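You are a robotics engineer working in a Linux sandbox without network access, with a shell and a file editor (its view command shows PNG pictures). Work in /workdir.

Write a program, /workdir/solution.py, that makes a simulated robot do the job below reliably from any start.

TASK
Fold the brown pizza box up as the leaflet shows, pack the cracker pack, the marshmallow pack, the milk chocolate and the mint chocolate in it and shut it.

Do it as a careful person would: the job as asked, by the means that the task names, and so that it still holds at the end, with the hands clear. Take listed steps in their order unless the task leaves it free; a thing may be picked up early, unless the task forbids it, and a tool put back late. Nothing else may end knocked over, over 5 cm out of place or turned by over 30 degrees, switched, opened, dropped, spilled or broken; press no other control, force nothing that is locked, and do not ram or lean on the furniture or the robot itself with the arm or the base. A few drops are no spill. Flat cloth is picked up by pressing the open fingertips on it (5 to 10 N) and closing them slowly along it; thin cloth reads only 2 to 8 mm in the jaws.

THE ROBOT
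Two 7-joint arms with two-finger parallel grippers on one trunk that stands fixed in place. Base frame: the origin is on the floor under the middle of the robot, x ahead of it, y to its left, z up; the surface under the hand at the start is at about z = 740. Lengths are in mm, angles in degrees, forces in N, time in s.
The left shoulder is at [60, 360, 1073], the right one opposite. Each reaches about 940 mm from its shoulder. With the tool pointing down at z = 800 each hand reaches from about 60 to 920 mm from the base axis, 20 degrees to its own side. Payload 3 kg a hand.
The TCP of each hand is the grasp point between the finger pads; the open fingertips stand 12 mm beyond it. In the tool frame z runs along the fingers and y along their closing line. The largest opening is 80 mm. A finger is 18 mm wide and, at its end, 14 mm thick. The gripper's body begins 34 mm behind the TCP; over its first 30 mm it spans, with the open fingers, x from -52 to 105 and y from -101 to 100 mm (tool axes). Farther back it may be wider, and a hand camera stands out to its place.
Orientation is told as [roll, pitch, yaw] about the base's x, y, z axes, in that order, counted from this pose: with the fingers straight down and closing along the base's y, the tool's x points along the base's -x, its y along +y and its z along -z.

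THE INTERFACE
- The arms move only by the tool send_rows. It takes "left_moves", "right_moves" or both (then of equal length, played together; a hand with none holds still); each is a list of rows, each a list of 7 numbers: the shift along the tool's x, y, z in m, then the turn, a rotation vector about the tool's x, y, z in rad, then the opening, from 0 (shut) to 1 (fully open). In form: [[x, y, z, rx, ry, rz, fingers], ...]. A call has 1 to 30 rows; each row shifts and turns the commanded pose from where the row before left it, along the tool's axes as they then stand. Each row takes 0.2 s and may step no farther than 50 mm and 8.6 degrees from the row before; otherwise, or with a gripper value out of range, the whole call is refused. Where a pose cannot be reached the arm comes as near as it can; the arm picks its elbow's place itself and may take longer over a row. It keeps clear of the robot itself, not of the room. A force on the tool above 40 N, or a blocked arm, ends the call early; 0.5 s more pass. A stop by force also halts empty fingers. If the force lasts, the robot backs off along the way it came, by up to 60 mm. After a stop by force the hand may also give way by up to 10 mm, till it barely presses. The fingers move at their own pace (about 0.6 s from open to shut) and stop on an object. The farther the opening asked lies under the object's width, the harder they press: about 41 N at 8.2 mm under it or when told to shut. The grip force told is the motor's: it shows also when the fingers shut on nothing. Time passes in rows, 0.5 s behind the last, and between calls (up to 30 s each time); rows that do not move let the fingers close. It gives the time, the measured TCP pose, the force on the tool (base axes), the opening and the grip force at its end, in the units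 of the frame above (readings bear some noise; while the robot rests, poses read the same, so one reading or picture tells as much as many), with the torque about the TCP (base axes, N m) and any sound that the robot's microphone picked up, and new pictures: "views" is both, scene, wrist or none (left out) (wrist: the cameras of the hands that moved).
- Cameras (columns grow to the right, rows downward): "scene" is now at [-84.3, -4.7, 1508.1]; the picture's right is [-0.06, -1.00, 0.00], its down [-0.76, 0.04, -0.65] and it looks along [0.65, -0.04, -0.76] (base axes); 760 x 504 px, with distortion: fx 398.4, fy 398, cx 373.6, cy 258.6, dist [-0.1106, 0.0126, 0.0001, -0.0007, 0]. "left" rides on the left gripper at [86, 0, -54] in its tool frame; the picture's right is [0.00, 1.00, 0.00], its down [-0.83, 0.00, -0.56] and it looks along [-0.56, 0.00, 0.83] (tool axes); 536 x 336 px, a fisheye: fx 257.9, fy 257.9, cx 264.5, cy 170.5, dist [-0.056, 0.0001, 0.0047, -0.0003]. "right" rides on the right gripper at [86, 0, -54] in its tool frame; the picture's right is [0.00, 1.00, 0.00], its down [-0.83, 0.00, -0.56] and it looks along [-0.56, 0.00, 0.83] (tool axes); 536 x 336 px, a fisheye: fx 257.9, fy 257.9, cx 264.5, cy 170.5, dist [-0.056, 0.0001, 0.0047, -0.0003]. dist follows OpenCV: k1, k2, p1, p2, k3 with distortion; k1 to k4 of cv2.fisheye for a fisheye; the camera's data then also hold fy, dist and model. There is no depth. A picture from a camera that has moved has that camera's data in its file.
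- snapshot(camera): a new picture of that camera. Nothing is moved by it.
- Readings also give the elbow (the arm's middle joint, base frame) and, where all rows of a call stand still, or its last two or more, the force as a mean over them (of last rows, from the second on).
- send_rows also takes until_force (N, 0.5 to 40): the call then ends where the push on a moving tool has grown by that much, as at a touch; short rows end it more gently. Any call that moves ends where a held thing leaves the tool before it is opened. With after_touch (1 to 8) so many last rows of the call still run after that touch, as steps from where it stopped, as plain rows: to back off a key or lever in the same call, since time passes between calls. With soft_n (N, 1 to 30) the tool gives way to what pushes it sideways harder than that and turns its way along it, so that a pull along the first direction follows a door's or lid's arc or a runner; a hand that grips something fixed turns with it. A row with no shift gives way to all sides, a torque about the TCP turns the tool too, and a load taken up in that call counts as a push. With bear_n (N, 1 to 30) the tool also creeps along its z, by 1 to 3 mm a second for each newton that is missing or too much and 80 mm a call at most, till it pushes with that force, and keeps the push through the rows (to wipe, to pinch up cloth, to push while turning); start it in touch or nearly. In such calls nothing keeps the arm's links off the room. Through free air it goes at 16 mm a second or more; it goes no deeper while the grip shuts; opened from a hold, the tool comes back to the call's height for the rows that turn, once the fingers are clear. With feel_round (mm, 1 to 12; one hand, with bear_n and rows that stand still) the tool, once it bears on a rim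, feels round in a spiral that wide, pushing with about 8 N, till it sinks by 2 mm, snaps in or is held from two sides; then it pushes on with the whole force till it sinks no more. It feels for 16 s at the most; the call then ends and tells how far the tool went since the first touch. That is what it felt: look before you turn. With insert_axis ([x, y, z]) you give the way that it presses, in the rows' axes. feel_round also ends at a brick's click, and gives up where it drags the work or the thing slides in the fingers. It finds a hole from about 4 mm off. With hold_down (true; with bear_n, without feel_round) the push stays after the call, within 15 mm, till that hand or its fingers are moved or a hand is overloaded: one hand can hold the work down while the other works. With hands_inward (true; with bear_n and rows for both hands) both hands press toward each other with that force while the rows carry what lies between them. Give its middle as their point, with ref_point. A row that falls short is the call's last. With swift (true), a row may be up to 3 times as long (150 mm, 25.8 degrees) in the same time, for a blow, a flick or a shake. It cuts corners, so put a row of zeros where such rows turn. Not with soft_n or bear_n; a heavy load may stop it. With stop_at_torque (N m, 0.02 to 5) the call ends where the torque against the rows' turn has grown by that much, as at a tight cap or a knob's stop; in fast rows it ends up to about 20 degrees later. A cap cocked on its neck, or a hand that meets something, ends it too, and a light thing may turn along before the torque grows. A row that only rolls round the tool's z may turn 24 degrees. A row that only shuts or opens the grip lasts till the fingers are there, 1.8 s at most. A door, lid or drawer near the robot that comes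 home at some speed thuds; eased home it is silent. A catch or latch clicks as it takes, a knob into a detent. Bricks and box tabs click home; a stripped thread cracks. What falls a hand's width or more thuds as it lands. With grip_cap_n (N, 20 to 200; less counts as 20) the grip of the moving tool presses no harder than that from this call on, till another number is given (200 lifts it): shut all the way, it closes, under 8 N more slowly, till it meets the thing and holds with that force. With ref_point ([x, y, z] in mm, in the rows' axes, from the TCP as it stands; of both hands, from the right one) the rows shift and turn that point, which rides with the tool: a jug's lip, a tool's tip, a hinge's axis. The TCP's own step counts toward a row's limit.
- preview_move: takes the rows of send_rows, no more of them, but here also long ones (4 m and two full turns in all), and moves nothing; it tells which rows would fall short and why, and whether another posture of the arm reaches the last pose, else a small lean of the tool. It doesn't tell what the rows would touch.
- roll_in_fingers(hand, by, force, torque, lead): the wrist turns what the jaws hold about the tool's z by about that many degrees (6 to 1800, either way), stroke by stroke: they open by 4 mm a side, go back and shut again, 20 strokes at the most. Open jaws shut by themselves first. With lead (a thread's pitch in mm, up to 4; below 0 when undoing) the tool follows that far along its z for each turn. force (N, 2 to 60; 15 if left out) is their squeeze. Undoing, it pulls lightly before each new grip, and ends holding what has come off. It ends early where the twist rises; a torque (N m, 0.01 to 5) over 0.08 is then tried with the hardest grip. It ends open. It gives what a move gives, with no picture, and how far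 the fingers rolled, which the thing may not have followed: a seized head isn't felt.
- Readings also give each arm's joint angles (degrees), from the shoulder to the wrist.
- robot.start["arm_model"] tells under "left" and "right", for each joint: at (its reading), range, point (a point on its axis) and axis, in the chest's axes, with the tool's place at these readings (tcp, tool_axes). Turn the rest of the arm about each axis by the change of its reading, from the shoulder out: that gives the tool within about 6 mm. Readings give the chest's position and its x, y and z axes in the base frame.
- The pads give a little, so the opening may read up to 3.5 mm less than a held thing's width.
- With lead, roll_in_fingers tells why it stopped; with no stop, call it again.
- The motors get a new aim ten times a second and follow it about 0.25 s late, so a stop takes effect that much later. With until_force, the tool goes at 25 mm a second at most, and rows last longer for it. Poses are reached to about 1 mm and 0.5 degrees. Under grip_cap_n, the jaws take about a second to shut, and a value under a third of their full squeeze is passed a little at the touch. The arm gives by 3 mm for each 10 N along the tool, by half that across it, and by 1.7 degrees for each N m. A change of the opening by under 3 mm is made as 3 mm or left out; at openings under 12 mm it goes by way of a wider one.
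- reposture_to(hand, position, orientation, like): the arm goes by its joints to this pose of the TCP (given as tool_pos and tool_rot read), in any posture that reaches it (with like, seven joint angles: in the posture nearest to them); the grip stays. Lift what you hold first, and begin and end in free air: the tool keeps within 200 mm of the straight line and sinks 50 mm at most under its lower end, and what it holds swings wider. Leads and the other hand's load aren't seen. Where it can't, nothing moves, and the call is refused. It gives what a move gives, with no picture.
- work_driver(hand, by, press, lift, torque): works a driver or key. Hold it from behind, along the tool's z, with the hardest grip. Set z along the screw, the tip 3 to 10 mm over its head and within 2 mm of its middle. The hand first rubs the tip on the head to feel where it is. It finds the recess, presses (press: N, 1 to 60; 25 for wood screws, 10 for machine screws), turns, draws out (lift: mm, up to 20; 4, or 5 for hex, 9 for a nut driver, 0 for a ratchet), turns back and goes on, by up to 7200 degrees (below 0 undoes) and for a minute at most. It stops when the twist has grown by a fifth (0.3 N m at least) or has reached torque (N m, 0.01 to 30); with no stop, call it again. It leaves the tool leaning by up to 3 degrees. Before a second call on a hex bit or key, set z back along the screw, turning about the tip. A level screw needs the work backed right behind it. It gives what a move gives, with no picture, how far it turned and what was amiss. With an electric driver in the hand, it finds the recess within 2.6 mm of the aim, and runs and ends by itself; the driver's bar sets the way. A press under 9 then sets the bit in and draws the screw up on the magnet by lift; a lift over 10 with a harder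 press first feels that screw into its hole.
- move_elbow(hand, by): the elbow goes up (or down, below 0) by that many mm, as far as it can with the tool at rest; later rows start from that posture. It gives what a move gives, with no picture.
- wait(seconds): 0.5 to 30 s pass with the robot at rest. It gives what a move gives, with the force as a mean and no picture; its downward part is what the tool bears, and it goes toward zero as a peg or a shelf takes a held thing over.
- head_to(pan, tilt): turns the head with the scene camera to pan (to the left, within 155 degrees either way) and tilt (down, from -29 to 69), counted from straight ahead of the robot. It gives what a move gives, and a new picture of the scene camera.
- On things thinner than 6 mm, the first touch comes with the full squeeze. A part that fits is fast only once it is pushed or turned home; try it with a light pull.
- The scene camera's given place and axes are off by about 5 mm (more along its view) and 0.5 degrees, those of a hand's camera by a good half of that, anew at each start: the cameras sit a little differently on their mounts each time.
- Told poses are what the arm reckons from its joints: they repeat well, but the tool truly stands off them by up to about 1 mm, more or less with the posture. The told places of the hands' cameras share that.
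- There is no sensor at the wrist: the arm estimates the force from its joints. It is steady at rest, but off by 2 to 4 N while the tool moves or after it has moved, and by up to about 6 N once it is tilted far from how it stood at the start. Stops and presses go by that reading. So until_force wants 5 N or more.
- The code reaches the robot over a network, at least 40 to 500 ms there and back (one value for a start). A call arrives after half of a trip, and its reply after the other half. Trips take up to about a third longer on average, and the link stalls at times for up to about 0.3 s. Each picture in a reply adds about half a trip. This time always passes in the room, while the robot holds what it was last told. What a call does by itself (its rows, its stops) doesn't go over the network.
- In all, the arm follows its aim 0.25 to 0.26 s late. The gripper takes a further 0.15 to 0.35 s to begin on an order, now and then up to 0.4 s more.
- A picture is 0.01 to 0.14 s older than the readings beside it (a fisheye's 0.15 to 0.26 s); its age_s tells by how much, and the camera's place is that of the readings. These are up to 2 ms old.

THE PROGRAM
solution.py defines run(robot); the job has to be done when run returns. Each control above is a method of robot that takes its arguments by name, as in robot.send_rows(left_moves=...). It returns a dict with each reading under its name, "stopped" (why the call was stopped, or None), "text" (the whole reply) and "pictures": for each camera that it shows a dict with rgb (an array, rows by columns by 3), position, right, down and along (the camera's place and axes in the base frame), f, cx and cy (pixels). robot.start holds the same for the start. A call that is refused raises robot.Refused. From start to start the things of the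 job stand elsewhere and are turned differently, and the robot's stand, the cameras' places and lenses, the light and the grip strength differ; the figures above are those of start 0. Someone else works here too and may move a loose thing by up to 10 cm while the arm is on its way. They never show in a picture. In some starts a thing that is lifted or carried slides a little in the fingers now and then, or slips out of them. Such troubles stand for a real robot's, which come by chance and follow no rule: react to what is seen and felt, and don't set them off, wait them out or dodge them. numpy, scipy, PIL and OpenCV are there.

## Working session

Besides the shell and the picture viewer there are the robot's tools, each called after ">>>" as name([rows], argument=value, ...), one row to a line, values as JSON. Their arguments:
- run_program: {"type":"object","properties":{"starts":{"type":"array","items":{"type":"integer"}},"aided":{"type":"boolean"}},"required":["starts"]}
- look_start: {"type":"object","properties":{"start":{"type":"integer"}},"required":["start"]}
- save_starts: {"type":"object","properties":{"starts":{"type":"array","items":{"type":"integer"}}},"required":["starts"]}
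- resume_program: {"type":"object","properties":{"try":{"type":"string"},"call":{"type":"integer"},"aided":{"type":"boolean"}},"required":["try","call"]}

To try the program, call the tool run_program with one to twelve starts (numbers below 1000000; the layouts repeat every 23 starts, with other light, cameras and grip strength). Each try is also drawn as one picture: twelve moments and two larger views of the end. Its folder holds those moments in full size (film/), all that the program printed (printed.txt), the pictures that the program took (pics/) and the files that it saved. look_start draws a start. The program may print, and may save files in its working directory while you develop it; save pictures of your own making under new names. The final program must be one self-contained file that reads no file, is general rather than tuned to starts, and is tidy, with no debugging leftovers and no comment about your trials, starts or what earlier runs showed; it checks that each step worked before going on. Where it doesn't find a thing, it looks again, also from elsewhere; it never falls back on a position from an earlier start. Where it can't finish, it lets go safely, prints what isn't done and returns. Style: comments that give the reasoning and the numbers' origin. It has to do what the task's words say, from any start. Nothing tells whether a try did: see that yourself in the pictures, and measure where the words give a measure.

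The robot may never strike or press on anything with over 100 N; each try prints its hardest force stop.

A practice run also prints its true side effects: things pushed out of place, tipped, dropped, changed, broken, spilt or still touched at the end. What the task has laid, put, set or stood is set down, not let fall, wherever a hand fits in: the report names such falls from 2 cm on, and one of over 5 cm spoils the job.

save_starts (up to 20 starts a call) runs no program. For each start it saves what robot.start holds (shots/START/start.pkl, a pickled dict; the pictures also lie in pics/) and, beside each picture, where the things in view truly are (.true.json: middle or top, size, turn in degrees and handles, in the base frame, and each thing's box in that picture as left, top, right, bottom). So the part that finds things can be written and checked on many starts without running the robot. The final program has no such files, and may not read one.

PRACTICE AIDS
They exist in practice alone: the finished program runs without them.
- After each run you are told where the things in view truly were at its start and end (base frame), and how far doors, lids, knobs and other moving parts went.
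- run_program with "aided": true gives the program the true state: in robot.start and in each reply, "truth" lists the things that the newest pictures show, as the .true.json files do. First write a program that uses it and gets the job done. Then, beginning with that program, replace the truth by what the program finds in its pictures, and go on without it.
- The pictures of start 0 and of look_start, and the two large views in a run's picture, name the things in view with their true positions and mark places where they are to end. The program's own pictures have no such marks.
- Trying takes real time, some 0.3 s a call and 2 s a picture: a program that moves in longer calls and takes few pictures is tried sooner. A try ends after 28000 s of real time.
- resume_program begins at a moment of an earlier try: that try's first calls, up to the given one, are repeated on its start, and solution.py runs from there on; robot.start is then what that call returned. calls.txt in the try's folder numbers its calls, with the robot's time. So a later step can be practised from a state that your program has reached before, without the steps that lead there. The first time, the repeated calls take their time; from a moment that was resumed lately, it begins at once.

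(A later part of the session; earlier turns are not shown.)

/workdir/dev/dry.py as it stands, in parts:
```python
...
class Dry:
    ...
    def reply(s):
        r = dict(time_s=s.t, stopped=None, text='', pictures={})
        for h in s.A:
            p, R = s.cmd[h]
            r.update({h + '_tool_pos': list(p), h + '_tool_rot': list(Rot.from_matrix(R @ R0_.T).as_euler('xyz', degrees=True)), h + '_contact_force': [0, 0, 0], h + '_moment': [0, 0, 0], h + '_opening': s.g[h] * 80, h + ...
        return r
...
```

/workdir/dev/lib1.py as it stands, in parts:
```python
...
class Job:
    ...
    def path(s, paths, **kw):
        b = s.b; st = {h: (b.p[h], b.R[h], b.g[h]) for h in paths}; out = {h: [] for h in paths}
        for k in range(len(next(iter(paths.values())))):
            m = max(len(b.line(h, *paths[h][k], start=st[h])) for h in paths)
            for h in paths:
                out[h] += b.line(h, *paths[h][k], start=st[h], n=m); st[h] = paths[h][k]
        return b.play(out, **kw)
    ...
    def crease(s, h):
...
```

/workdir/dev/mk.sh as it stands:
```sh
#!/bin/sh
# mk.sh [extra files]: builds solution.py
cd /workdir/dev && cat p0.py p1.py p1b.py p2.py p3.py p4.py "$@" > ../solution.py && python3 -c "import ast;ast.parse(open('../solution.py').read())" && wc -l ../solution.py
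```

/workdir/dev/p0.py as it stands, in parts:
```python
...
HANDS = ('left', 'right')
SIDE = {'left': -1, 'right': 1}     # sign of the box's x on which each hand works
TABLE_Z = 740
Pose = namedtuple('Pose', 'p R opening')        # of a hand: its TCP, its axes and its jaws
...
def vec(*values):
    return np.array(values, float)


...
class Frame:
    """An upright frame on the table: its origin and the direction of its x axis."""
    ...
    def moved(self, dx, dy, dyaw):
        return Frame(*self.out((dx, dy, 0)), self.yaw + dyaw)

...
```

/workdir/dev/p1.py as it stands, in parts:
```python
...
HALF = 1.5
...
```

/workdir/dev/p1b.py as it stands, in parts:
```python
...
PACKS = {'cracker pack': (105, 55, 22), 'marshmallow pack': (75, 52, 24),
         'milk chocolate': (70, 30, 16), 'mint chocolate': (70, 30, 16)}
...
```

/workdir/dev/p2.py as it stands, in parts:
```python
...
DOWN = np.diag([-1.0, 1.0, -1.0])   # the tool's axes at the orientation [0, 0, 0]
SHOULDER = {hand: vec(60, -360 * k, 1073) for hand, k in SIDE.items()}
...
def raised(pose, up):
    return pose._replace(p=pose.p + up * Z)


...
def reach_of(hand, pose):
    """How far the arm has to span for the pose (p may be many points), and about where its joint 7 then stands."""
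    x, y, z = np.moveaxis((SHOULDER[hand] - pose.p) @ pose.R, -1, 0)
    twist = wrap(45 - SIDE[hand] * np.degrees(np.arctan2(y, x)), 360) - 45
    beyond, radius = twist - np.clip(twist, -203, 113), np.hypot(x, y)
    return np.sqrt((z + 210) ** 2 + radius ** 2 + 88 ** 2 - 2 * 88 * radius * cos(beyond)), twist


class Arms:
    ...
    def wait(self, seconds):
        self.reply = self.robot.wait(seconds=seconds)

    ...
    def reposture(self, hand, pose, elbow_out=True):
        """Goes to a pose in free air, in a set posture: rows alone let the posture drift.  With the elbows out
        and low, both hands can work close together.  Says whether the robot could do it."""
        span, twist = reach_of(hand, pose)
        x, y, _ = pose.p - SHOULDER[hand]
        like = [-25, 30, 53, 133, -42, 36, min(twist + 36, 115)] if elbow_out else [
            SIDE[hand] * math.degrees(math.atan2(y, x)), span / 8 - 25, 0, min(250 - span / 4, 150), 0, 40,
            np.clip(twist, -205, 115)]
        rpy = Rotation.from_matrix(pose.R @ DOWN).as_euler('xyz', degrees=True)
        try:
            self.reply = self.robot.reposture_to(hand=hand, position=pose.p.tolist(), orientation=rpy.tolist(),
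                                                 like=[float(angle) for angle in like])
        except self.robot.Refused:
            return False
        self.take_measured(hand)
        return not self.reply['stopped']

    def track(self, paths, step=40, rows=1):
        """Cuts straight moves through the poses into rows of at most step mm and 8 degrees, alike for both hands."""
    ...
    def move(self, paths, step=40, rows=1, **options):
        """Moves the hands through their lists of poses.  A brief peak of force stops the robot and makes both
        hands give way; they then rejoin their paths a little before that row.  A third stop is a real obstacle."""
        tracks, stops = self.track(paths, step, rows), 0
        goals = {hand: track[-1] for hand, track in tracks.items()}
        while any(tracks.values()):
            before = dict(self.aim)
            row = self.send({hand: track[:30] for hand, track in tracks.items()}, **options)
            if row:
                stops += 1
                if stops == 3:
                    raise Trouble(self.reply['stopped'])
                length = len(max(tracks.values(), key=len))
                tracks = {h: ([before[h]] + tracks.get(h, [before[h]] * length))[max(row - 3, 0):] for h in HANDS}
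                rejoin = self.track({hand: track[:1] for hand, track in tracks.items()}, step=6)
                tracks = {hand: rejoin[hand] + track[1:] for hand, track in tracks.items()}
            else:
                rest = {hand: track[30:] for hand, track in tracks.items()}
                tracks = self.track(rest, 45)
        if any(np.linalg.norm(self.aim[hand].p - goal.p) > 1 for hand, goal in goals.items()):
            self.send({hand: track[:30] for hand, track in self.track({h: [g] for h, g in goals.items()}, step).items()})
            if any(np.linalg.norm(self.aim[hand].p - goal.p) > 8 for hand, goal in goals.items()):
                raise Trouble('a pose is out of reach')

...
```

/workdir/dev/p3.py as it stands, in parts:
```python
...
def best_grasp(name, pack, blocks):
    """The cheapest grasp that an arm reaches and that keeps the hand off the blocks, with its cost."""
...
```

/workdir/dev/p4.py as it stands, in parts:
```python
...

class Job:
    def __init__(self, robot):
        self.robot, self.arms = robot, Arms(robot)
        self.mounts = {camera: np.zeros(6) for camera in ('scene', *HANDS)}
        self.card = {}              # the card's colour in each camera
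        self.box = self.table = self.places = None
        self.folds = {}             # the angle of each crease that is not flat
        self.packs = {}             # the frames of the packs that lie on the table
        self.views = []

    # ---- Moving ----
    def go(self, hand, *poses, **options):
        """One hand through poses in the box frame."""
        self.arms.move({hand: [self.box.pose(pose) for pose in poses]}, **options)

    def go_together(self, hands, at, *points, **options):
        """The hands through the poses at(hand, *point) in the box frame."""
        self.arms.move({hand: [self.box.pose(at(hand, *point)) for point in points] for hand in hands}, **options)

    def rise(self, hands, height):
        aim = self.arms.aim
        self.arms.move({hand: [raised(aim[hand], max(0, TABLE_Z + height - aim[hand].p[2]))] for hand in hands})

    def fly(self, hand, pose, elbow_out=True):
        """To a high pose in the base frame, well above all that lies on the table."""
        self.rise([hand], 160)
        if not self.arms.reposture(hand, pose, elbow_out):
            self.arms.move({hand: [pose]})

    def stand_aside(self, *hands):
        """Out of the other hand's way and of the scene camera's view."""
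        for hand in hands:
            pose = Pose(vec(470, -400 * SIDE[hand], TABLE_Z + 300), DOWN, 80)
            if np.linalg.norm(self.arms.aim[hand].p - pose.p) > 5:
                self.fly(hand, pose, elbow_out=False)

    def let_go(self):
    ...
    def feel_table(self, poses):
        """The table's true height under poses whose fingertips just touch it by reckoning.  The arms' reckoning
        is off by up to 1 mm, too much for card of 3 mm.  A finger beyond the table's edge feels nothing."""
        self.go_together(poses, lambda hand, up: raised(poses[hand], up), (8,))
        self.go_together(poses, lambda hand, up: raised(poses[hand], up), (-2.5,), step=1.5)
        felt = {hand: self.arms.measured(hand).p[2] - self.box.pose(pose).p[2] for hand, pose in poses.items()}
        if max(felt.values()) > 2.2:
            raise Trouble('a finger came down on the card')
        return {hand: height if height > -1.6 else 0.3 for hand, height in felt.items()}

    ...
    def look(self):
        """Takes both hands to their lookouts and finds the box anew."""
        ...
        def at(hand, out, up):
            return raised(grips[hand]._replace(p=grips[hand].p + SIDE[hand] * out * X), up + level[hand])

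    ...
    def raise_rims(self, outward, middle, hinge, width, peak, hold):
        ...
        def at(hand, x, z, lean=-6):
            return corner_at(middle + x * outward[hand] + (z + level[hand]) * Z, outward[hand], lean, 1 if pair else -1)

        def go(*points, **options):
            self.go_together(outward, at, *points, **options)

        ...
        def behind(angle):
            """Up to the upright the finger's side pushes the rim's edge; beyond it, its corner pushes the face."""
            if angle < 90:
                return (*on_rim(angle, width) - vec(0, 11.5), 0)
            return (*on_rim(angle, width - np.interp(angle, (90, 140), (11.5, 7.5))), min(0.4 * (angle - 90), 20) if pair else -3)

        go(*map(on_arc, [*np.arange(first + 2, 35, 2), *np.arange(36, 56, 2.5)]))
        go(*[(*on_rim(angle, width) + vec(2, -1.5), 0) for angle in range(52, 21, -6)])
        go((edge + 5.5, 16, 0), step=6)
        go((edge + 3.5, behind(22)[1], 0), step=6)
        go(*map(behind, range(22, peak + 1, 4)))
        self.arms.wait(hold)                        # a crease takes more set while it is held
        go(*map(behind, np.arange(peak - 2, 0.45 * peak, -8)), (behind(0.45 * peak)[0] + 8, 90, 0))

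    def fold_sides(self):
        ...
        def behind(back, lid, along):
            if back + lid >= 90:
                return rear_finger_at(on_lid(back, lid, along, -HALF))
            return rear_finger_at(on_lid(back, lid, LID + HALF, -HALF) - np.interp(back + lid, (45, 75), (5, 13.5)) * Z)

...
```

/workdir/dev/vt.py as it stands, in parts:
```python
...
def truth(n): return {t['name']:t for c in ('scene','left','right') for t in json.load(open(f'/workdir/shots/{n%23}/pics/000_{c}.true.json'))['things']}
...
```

```bash
cd /workdir; grep -n "fold_sides" -A48 runs/044_start0/log.txt | cut -c1-200 | sed -n 1,50p; grep -h "box \[" runs/044_*/log.txt | cut -c1-200
```

```text
145:  >> fold_sides
146-    >> raise_rims
147-87 t127 L5R5 | [-137, 24, 73] F[2, 0, 2] o0.0 | [137, 24, 72] F[0, 0, 1] o0.0 
148-      >> feel_table
149-88 t128 L2R2 | [-137, 24, 21] F[-1, 0, 1] o0.0 | [138, 24, 21] F[0, 0, -1] o0.0 
150-89 t130 L7R7 | [-138, 24, 13] F[-3, 0, 11] o0.0 | [138, 24, 13] F[2, -1, 8] o0.0 
151-90 t131 L3R3 | [-136, 24, 14] F[0, 2, 0] o0.0 | [136, 24, 13] F[1, 1, -1] o0.0 
152-91 t133 L7R7 | [-134, 24, 14] F[-10, 2, 2] o0.0 | [135, 24, 13] F[11, 1, 1] o0.0 
153-92 t134 L5R5 | [-134, 24, 21] F[-9, 1, -2] o0.0 | [135, 24, 20] F[9, 1, -2] o0.0 
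154-93 t136 L6R6 | [-134, 24, 20] F[-18, 1, 0] o0.0 | [134, 23, 19] F[18, 1, -2] o0.0 
155-94 t137 L3R3 | [-134, 24, 20] F[-23, 2, 1] o0.0 | [134, 23, 20] F[24, 1, -1] o0.0 
156-95 t142 L21R21 | [-113, 25, 54] F[-14, -3, 12] o0.0 | [114, 24, 53] F[15, -2, 14] o0.0 
157-96 t144 L6R6 | [-133, 25, 30] F[-1, 1, 2] o0.0 | [133, 24, 29] F[1, -1, -2] o0.0 
158-97 t145 L2R2 | [-140, 24, 29] F[0, 2, 0] o0.0 | [140, 24, 29] F[1, -1, -1] o0.0 
159-98 t146 L2R2 | [-137, 24, 19] F[-1, 2, 2] o0.0 | [138, 24, 19] F[1, 0, -1] o0.0 
160-99 t152 L30R30 | [-62, 24, 39] F[-6, 2, 2] o0.0 | [64, 26, 44] F[8, -2, 13] o0.0 
161-100 t153 L1R1 | [-60, 24, 38] F[-5, 2, 3] o0.0 | [62, 26, 42] F[8, -3, 14] o0.0 
162-101 t159 wait  | [-60, 24, 38] F[-4, 1, 4] o0.0 | [61, 26, 39] F[5, -1, 8] o0.0 
163-102 t162 L12R12 | [-117, 25, 103] F[-1, 0, -1] o0.0 | [117, 24, 102] F[0, 0, 0] o0.0 
164-    >> look
165-103 t163 L1R1 | [-117, 24, 120] F[0, 2, 0] o0.0 | [117, 24, 120] F[0, 0, 0] o0.0 
166-104 t164 L3R3 | [-129, 40, 233] F[0, 1, 0] o0.0 | [129, 40, 233] F[2, -1, 0] o0.0 
167-105 t165 L1 | [-129, 40, 232] F[-1, 0, 1] o0.0 | [128, 40, 232] F[2, -2, 0] o0.0 
168-106 t166 reposture_to left | [-130, 40, 232] F[0, 1, 1] o0.0 | [128, 40, 232] F[2, -2, 0] o0.0 [8, -1, 23, 135, 1, 45, -58] 
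169-107 t166 R1 | [-130, 40, 232] F[0, 1, 1] o0.0 | [128, 40, 232] F[2, -2, 0] o0.0 
170-108 t167 reposture_to right | [-130, 40, 232] F[0, 1, 1] o0.0 | [130, 40, 232] F[2, -2, 0] o0.0 [8, -5, 17, 140, 2, 44, -68] 
171-109 snapshot left
172-110 snapshot right
173-      >> locate
174:110 t167 ['fold_sides'] box [448, -93, -88] err [-0.6, 0.3, 0.4] share 0.7 true {'right back ear': -12, 'right side': 87, 'left side': 68, 'right front ear': -12} est {'left side': 81, 'right side
175-  >> fold_ears
176-    >> turn_ears {'left': -1, 'right': 1}
177-111 t170 L5R5 | [-137, -75, 101] F[-1, -1, 0] o34.0 | [136, 75, 101] F[0, -1, 0] o34.0 
178-112 t173 L12R12 | [-80, -123, 91] F[-1, 0, 0] o34.0 | [80, 123, 92] F[0, -2, 1] o34.0 
179-113 t174 L5R5 | [-81, -123, 43] F[0, 0, 1] o34.0 | [80, 123, 44] F[1, -1, 0] o34.0 
180-114 t176 L2R2 | [-79, -122, 46] F[3, 0, 8] o4.2 | [80, 122, 43] F[0, -1, 2] o2.7 
181-115 t180 L20 | [-54, -41, 52] F[7, 9, 14] o2.2 | [79, 120, 42] F[-3, -6, 0] o2.7 
182-116 t185 R20 | [-58, -49, 48] F[-6, -13, 18] o2.1 | [61, 52, 45] F[3, 18, 0] o4.8 
183-117 t189 wait  | [-58, -49, 48] F[-6, -13, 17] o2.1 | [61, 52, 44] F[5, 16, 0] o4.9 
184-118 t191 L6R6 | [-42, -72, 48] F[-14, -3, 17] o2.4 | [44, 74, 42] F[9, 2, 0] o2.7 
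185-119 t192 L2R2 | [-39, -73, 42] F[-1, -1, 0] o26.5 | [40, 74, 43] F[1, -1, 0] o25.6 
186-120 t193 L2R2 | [-40, -73, 50] F[-1, 1, 0] o26.5 | [40, 74, 70] F[2, 1, 0] o25.6  left hand out of reach, approached as far as the arm can: row 1 (row 1: the arm would meet the other arm; short by
187-121 t194 L2R2 | [-39, -73, 59] F[1, 1, 0] o26.5 | [39, 74, 70] F[2, 1, 1] o25.6  left hand out of reach, approached as far as the arm can: row 1 (row 1: the arm would meet the other arm; short by 
188-   !! turn_ears Trouble('a pose is out of reach')
189-   !! fold_ears Trouble('a pose is out of reach')
190-  >> let_go
191-122 t195 L3R3 | [-39, -73, 59] F[1, 1, 0] o40.5 | [39, 74, 70] F[2, 1, 1] o39.6 
192-123 t197 L5R5 | [-39, -74, 107] F[0, 1, 0] o40.5 | [39, 73, 120] F[2, 1, -1] o39.6 
193-124 t198 L2 | [-39, -74, 107] F[0, 1, 0] o40.5 | [39, 73, 120] F[2, 1, -1] o39.6  left hand out of reach, approached as far as the arm can: row 1 (row 1: the arm would meet the other arm; short by
194-125 t199 L2 | [-39, -74, 112] F[0, 1, -1] o40.5 | [39, 73, 120] F[2, 1, -1] o39.6  left hand out of reach, approached as far as the arm can: row 1 (row 1: the arm would meet the other arm; short b
17 t19 [] box [485, -107, -137] err [-0.4, -0.1, 0.5] share 0 true {} est {}
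69 t104 ['set_out'] box [485, -107, -136] err [-0.2, 0.1, 0.5] share 0.79 true {} est {}
86 t125 ['set_out'] box [447, -32, -89] err [-0.1, 0.4, 0.3] share 0.76 true {} est {}
110 t167 ['fold_sides'] box [448, -93, -88] err [-0.6, 0.3, 0.4] share 0.7 true {'right back ear': -12, 'right side': 87, 'left side': 68, 'right front ear': -12} est {'left side': 81, 'right side': 8
17 t21 [] box [447, -141, -92] err [0.0, -0.3, 0.3] share 0 true {} est {}
69 t104 ['set_out'] box [447, -141, -92] err [-0.1, -0.1, 0.3] share 0.88 true {} est {}
87 t124 ['set_out'] box [498, -106, -90] err [0.0, 0.1, 0.0] share 0.91 true {} est {}
113 t169 ['fold_sides'] box [500, -106, -90] err [-0.1, 0.0, 0.0] share 0.81 true {'right side': 81, 'left side': 81} est {'left side': 81, 'right side': 81}
17 t23 [] box [615, -21, -149] err [1.1, 0.4, 0.4] share 0 true {} est {}
17 t24 [] box [432, -208, -95] err [0.1, 0.4, -0.5] share 0 true {} est {}
69 t138 ['set_out'] box [431, -208, -96] err [0.1, 0.5, -0.5] share 0.86 true {} est {}
86 t164 ['set_out'] box [450, -37, -90] err [-0.0, -0.2, -0.8] share 0.86 true {} est {}
112 t218 ['fold_sides'] box [452, -36, -90] err [-0.8, 0.5, -1.0] share 0.85 true {'left side': 82, 'right side': 81} est {'left side': 81, 'right side': 81}
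```

View /workdir/runs/044_start0/film.png

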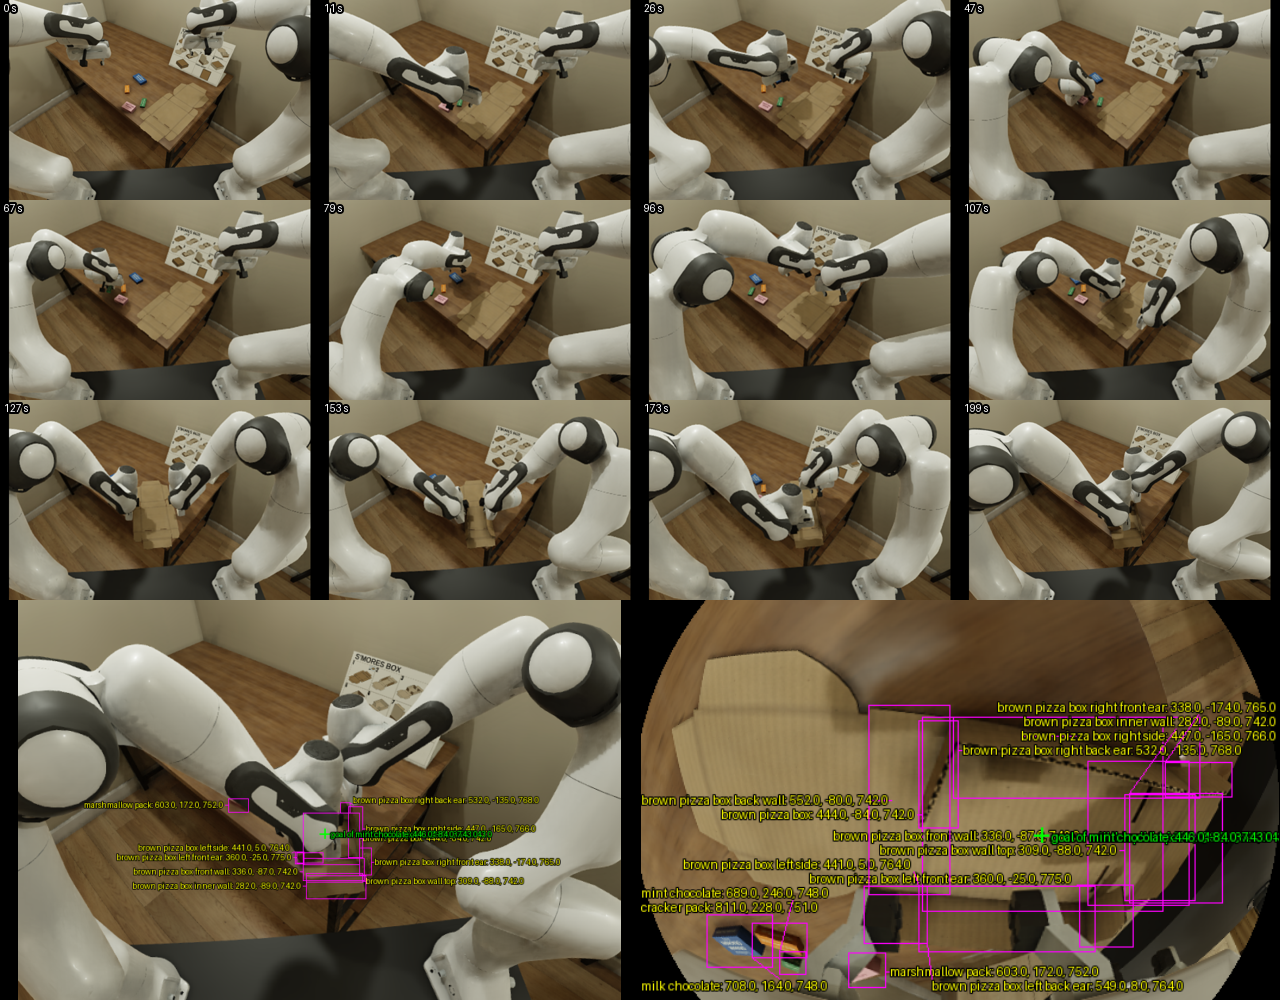

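```bash
cd /workdir; cat > /tmp/t.py <<'E'
import sys; sys.path.insert(0,'/workdir/dev')
import dry
exec(open('/workdir/dev/vt.py').read())
for f in ('p2','p3','p4'): exec(open(f'/workdir/dev/{f}.py').read())
R=dry.Dry(4); t=truth(4)
P={k:Frame(*t[k]['centre'][:2],740,t[k]['yaw']) for k in PACKS}
n='marshmallow pack'
for d in ((0,0,0),(3,3,0),(5,2,1)):
  pk=P[n].moved(*d)
  c,g=best_grasp(n,pk,[(f,PACKS[k]) for k,f in P.items() if k!=n]); print(c,g.hand,g.width,g.pose.p,Rotation.from_matrix(pk.pose(g.pose).R@DOWN).as_euler('xyz',degrees=True))
  for up in (0,85,155):
    pose=raised(pk.pose(g.pose),up); print(up,reach_of(g.hand,pose))
E
python3 /tmp/t.py; grep -n "reposture" runs/044_start4/calls.txt | tail -2 | cut -c1-400; sed -n 20,24p runs/044_start4/calls.txt | cut -c1-300; grep -n "marsh" runs/044_start4/log.txt
```

```text
3.40976706016823 left 52 [ 0.    0.   19.59] [ -0. -15.  62.]
0 (np.float64(694.8760829128925), np.float64(79.88353008411508))
85 (np.float64(685.9651075308263), np.float64(78.2729111588186))
155 (np.float64(686.4293461092108), np.float64(76.96037188236039))
3.410187349059111 left 52 [ 0.    0.   19.59] [ -0. -15.  62.]
0 (np.float64(697.7896509313399), np.float64(80.09367452955553))
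85 (np.float64(688.9266152176084), np.float64(78.48833840797681))
155 (np.float64(689.3974357536493), np.float64(77.17980056686599))
3.412450563705336 left 52 [ 0.    0.   19.59] [  0. -15.  63.]
0 (np.float64(697.6114846895036), np.float64(81.22528185266788))
85 (np.float64(688.8006923653757), np.float64(79.61525486768937))
155 (np.float64(689.3160620806932), np.float64(78.30157298693143))
10:10 16.0 s reposture_to
19:19 34.3 s reposture_to
20 35.2 s send_rows
21 39.0 s send_rows
22 39.9 s send_rows
23 41.6 s send_rows
24 42.7 s send_rows
23:       marshmallow pack [831, 205, 74] err [-1.7, -0.8, -0.1] z 752.0
29:      >> shift marshmallow pack
30:        >> pick marshmallow pack
```

```bash
cd /workdir; cat >> /tmp/t.py <<'E'
A=R.A['left']
for up in (0,155):
  pose=raised(pk.pose(g.pose),up)
  for j3 in (-60,-30,0,30,60):
    like=np.array([10,50,j3,60,0,60,80],float); q,e=A.ik(pose.p,pose.R,like,like,100); print(up,j3,q.round(),round(e,1))
E
python3 /tmp/t.py | tail -10; sed -n 8,20p runs/044_start4/log.txt | cut -c1-200
```

```text
0 -60 [ 29.  73. -27.  54.  13.  54.  76.] 0.0
0 -30 [ 24.  71. -17.  55.   2.  53.  81.] 0.0
0 0 [ 19.  70.  -7.  54. -10.  53.  85.] 0.0
0 30 [ 13.  70.   3.  54. -22.  55.  89.] 0.0
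0 60 [  7.  71.  14.  53. -34.  57.  93.] 0.0
155 -60 [ 32.  58. -31.  60.  12.  63.  73.] 0.0
155 -30 [ 26.  55. -19.  60.   1.  63.  78.] 0.0
155 0 [ 18.  54.  -6.  60. -11.  63.  83.] 0.0
155 30 [ 11.  54.   7.  59. -23.  65.  87.] 0.0
155 60 [  4.  56.  20.  59. -34.  68.  91.] 0.0
6 snapshot scene
    >> calibrate
7 t11 L1 | [470, 399, 1040] F[0, -1, 0] o80.0 | [470, -400, 1040] F[0, 2, 0] o80.0 
8 t14 reposture_to left | [480, 111, 930] F[0, 0, 1] o80.0 | [470, -400, 1040] F[-1, 1, 2] o80.0 [-48, 13, 78, 138, -20, 41, 15] 
9 t15 R1 | [480, 111, 930] F[0, 0, 0] o80.0 | [470, -400, 1040] F[-1, 1, 2] o80.0 
10 t16 reposture_to right | [480, 112, 930] F[0, -1, 0] o80.0 | [479, -229, 931] F[0, 0, 0] o80.0 [7, -5, 10, 148, 1, 37, -13] 
11 t17 wait  | [480, 111, 930] F[0, -1, 1] o80.0 | [480, -230, 930] F[-2, 0, 0] o80.0 
12 snapshot left
13 snapshot right
14 t22 L16R16 | [620, 111, 930] F[0, -1, 0] o80.0 | [621, -228, 930] F[-1, 0, 1] o80.0 
15 t23 wait  | [620, 111, 930] F[0, -1, 0] o80.0 | [621, -228, 930] F[-1, -1, 1] o80.0 
16 snapshot left
17 snapshot right
```

```bash
cd /workdir; python3 - <<'E'
p=open('dev/p2.py').read()
a=p.index("        span, twist = reach_of(hand, pose)\n        x, y, _ = pose.p - SHOULDER[hand]")
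b=p.index("        rpy = Rotation")
p=p[:a]+'''        span, twist = reach_of(hand, pose)
        x, y, _ = pose.p - SHOULDER[hand]
        bearing, elbow = SIDE[hand] * math.degrees(math.atan2(y, x)), min(250 - span / 4, 150)
        like = ([bearing - 80, 35, 88, elbow, -42, 55, twist + 30] if elbow_out else
                [bearing, span / 4 - 112, 0, elbow, 0, 50, twist])
'''+p[b:]
open('dev/p2.py','w').write(p)
E
cat > dev/x1.py <<'E'
def run(robot):
    job=Job(robot); A=job.arms
    job.stand_aside(*HANDS)
    for fr in ((498,-106,-90),(447,-32,-89),(447,-141,-92),(614,-22,-149),(432,-208,-96),(598,-233,-173),(471,-121,-90),(506,-189,-77)):
        job.box=Frame(fr[0],fr[1],740,fr[2])
        job.view=lambda h: None; job.locate=lambda: None
        job.look()
        print(fr,*[np.round(A.reply[h+'_joint angles']).astype(int).tolist() for h in HANDS], round(A.reply['time_s']))
        if fr[0] in (447,614): job.stand_aside(*HANDS)
E
dev/mk.sh x1.py
```

```text
1463 ../solution.py
```

>>> run_program(starts=[17], aided=true)

```text
start 17: the program ran to its end; ended at 107 s after 64 calls; force stops 0; side effects: none; picture: runs/045_start17/film.png
truly, at the start (base frame, mm): brown pizza box middle [447.0, -141.0, 741.0], turned -92.0 degrees; cracker pack middle [753.0, 64.0, 751.0], turned 23.0 degrees; brown pizza box inside top [449.0, -141.0, 743.0], turned -92.0 degrees; marshmallow pack middle [484.0, 157.0, 752.0], turned -56.0 degrees; milk chocolate middle [607.0, 43.0, 748.0], turned -151.0 degrees; mint chocolate middle [442.0, 52.0, 748.0], turned -12.0 degrees; brown pizza box right side middle [443.0, -244.0, 741.0], turned to 0.0 degrees (shut 90.0, open 0.0); brown pizza box right back ear middle [550.0, -248.0, 741.0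], turned to 0.0 degrees (shut 90.0, open 0.0); brown pizza box back wall middle [555.0, -145.0, 741.0], turned to -0.0 degrees (shut 90.0, open 0.0); brown pizza box right front ear middle [333.0, -239.0, 741.0], turned to -0.0 degrees (shut 90.0, open 0.0); brown pizza box front wall middle [339.0, -136.0, 741.0], turned to -0.0 degrees (shut 90.0, open 0.0); brown pizza box right lid wing middle [657.0, -243.0, 741.0], turned to 0.0 degrees (shut 90.0, open 0.0); brown pizza box wall top middle [311.0, -135.0, 741.0], turned to -0.0 degrees (shut 90.0, open 0.0); brown pizza box left side middle [451.0, -38.0, 741.0], turned to 0.0 degrees (shut 90.0, open 0.0); brown pizza box lid middle [658.0, -150.0, 741.0], turned to 0.0 degrees (shut 90.0, open 0.0); brown pizza box inner wall middle [285.0, -134.0, 741.0], turned to -0.0 degrees (shut 90.0, open 0.0)
truly, at the end (base frame, mm): brown pizza box middle [447.0, -141.0, 741.0], turned -92.0 degrees; cracker pack middle [753.0, 64.0, 751.0], turned 23.0 degrees; brown pizza box inside top [449.0, -141.0, 743.0], turned -92.0 degrees; marshmallow pack middle [484.0, 157.0, 752.0], turned -56.0 degrees; milk chocolate middle [607.0, 43.0, 748.0], turned -151.0 degrees; mint chocolate middle [442.0, 52.0, 748.0], turned -12.0 degrees; brown pizza box left back ear middle [559.0, -43.0, 741.0], turned to 0.0 degrees (shut 90.0, open 0.0); brown pizza box right back ear middle [550.0, -248.0, 741.0], turned to 0.0 degrees (shut 90.0, open 0.0); brown pizza box left side middle [451.0, -38.0, 741.0], turned to 0.0 degrees (shut 90.0, open 0.0); brown pizza box back wall middle [555.0, -145.0, 741.0], turned to -0.0 degrees (shut 90.0, open 0.0); brown pizza box right lid wing middle [657.0, -243.0, 741.0], turned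 to 0.0 degrees (shut 90.0, open 0.0); brown pizza box right side middle [443.0, -244.0, 741.0], turned to 0.0 degrees (shut 90.0, open 0.0); brown pizza box left lid wing middle [665.0, -57.0, 741.0], turned to 0.0 degrees (shut 90.0, open 0.0); brown pizza box lid middle [658.0, -150.0, 741.0], turned to 0.0 degrees (shut 90.0, open 0.0); brown pizza box left front ear middle [342.0, -33.0, 741.0], turned to -0.0 degrees (shut 90.0, open 0.0); brown pizza box front wall middle [339.0, -136.0, 741.0], turned to -0.0 degrees (shut 90.0, open 0.0)
truly, parts that move: brown pizza box right side turns from 90 (shut) to 0 (open) degrees: 0 at the start, 0 to 0 on the way, 0 at the end; brown pizza box right back ear turns from 90 (shut) to 0 (open) degrees: 0 at the start, 0 to 0 on the way, 0 at the end; brown pizza box back wall turns from 90 (shut) to 0 (open) degrees: -0 at the start, -0 to -0 on the way, -0 at the end; brown pizza box right front ear turns from 90 (shut) to 0 (open) degrees: -0 at the start, -0 to -0 on the way, -0 at the end; brown pizza box front wall turns from 90 (shut) to 0 (open) degrees: -0 at the start, -0 to -0 on the way, -0 at the end; brown pizza box right lid wing turns from 90 (shut) to 0 (open) degrees: 0 at the start, 0 to 0 on the way, 0 at the end; brown pizza box wall top turns from 90 (shut) to 0 (open) degrees: -0 at the start, -0 to -0 on the way, -0 at the end; brown pizza box left side turns from 90 (shut) to 0 (open) degrees: 0 at the start, 0 to 0 on the way, 0 at the end
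(498, -106, -90) [-30, 35, 73, 115, -40, 60, -29] [-76, 32, 93, 134, -40, 56, -47] 16
(447, -32, -89) [-58, 29, 92, 133, -37, 54, -31] [-72, 31, 99, 138, -39, 55, -38] 21
(447, -141, -92) [-28, 34, 76, 118, -40, 59, -25] [-87, 57, 103, 142, -59, 72, -34] 42
(614, -22, -149) [-6, 64, 64, 62, -54, 83, -102] [-56, 32, 86, 129, -39, 56, 23] 64
(432, -208, -96) [-13, 38, 68, 108, -40, 62, -24] [-101, 61, 107, 148, -61, 74, -37] 84
(598, -233, -173) [7, 74, 81, 59, -71, 91, -108] [-97, 43, 107, 146, -48, 61, 38] 92
(471, -121, -90) [-31, 34, 75, 118, -40, 59, -25] [-81, 48, 99, 138, -53, 65, -38] 101
(506, -189, -77) [-16, 38, 67, 108, -40, 62, -10] [-77, 27, 86, 130, -34, 54, -73] 107
```

```bash
cd /workdir; python3 - <<'E'
p=open('dev/p4.py').read()
p=p.replace('''        aim = self.arms.aim
        self.arms.move({hand: [raised(aim[hand], max(0, TABLE_Z + height - aim[hand].p[2]))] for hand in hands})
''','''        lifts = {hand: TABLE_Z + height - self.arms.aim[hand].p[2] for hand in hands}
        self.arms.move({hand: [raised(self.arms.aim[hand], up)] for hand, up in lifts.items() if up > 1})
''')
p=p.replace('''        self.rise([hand], 160)
        if not self.arms.reposture(hand, pose, elbow_out):
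            self.arms.move({hand: [pose]})
''','''        self.rise([hand], 160)
        if not self.arms.reposture(hand, pose, elbow_out):
            # A long turn of the wrist may be refused; by way of the hand's place at the side it is two short ones.
            self.rise([hand], 260)
            self.arms.reposture(hand, ASIDE[hand], False)
            if not self.arms.reposture(hand, pose, elbow_out):
                self.arms.move({hand: [pose]})
''')
p=p.replace('''            pose = Pose(vec(470, -400 * SIDE[hand], TABLE_Z + 300), DOWN, 80)
            if np.linalg.norm(self.arms.aim[hand].p - pose.p) > 5:
                self.fly(hand, pose, elbow_out=False)
''','''            if np.linalg.norm(self.arms.aim[hand].p - ASIDE[hand].p) > 5:
                self.fly(hand, ASIDE[hand], elbow_out=False)
''')
p=p.replace('''

class Job:''','''
ASIDE = {hand: Pose(vec(470, -400 * k, TABLE_Z + 300), DOWN, 80) for hand, k in SIDE.items()}


class Job:''')
p=p.replace('''        self.go_together(poses, lambda hand, up: raised(poses[hand], up), (8,))
        self.go_together(poses, lambda hand, up: raised(poses[hand], up), (-2.5,), step=1.5)
''','''        self.go_together(poses, lambda hand, up: raised(poses[hand], up), (4,), step=20)
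        self.go_together(poses, lambda hand, up: raised(poses[hand], up), (-1.3,), step=0.6)
''').replace("height if height > -1.6 else 0.3","height if height > -0.9 else 0")
p=p.replace('''        go(*map(behind, range(22, peak + 1, 4)))
        self.arms.wait(hold)                        # a crease takes more set while it is held
        go(*map(behind, np.arange(peak - 2, 0.45 * peak, -8)), (behind(0.45 * peak)[0] + 8, 90, 0))
''','''        go(*map(behind, range(22, 91, 4)))
        # Beyond the upright the light blank would slide toward the weaker crease, so the rims go over one at a time,
        # against the other finger.  A crease takes more set while it is held.
        for hand in outward:
            self.arms.move({h: [self.box.pose(at(h, hinge + HALF, behind(90)[1] if h == hand else 8, 0))] for h in outward}, 4)
            self.go(hand, *[at(hand, *behind(angle)) for angle in range(94, peak + 1, 4)])
            self.arms.wait(hold)
            self.go(hand, *[at(hand, *behind(angle)) for angle in range(peak - 4, 89, -6)])
        last = min(0.45 * peak, 70)
        self.go_together(outward, at, (hinge + HALF, behind(90)[1], 0), step=4)
        go(*map(behind, np.arange(84, last - 1, -6)), (behind(last)[0] + 8, 90, 0))
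''')
open('dev/p4.py','w').write(p)
E
sed -n '/def behind(angle)/,/def fold_sides/p' dev/p4.py
```

```text
        def behind(angle):
            """Up to the upright the finger's side pushes the rim's edge; beyond it, its corner pushes the face."""
            if angle < 90:
                return (*on_rim(angle, width) - vec(0, 11.5), 0)
            return (*on_rim(angle, width - np.interp(angle, (90, 140), (11.5, 7.5))), min(0.4 * (angle - 90), 20) if pair else -3)

        go(*map(on_arc, [*np.arange(first + 2, 35, 2), *np.arange(36, 56, 2.5)]))
        go(*[(*on_rim(angle, width) + vec(2, -1.5), 0) for angle in range(52, 21, -6)])
        go((edge + 5.5, 16, 0), step=6)
        go((edge + 3.5, behind(22)[1], 0), step=6)
        go(*map(behind, range(22, 91, 4)))
        # Beyond the upright the light blank would slide toward the weaker crease, so the rims go over one at a time,
        # against the other finger.  A crease takes more set while it is held.
        for hand in outward:
            self.arms.move({h: [self.box.pose(at(h, hinge + HALF, behind(90)[1] if h == hand else 8, 0))] for h in outward}, 4)
            self.go(hand, *[at(hand, *behind(angle)) for angle in range(94, peak + 1, 4)])
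            self.arms.wait(hold)
            self.go(hand, *[at(hand, *behind(angle)) for angle in range(peak - 4, 89, -6)])
        last = min(0.45 * peak, 70)
        self.go_together(outward, at, (hinge + HALF, behind(90)[1], 0), step=4)
        go(*map(behind, np.arange(84, last - 1, -6)), (behind(last)[0] + 8, 90, 0))

    def fold_sides(self):
```

```bash
cd /workdir; python3 - <<'E'
p=open('dev/p4.py').read()
a=p.index("        go(*map(behind, range(22, 91, 4)))")
b=p.index("    def fold_sides")
p=p[:a]+'''        go(*map(behind, (22, 26, 30)))
        # Pushed over together, the light blank would slide toward the weaker crease.  So one finger stands still as a
        # stop: first against a rim too low to yield, then at the foot of the finished one.
        for hand in outward:
            self.go(hand, *[at(hand, *behind(angle)) for angle in range(34, peak + 1, 4)])
            self.arms.wait(hold)                    # a crease takes more set while it is held
            self.go(hand, *[at(hand, *behind(angle)) for angle in np.arange(peak - 2, 88 if pair else 40, -8)])
            if pair:
                self.go(hand, at(hand, hinge + HALF, behind(90)[1], 0), at(hand, hinge + HALF, 8, 0), step=5)
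        clear = hinge + (20 if pair else width)
        go((clear, 8 if pair else 20, 0), step=3)
        go((clear, 90, 0))

'''+p[b:]
open('dev/p4.py','w').write(p)
p=open('dev/p2.py').read()
p=p.replace('''        tracks, stops = self.track(paths, step, rows), 0
''','''        tracks, stops = self.track(paths, step, rows), 0
''')
open('dev/p2.py','w').write(p)
E
dev/mk.sh hook.py; python3 dev/dryjob.py 17
```

```text
1531 ../solution.py
17 t663 mil/l0>(604,86) cra/l0>(756,118) min/l0>(588,174) [turn_ears g15 e0 39l4] [turn_ears g15 e0 17r4] [lower_lid g73 e1 0l6] [tuck_flap g60 e263 0l6] [look g150 e313 0l6]
```

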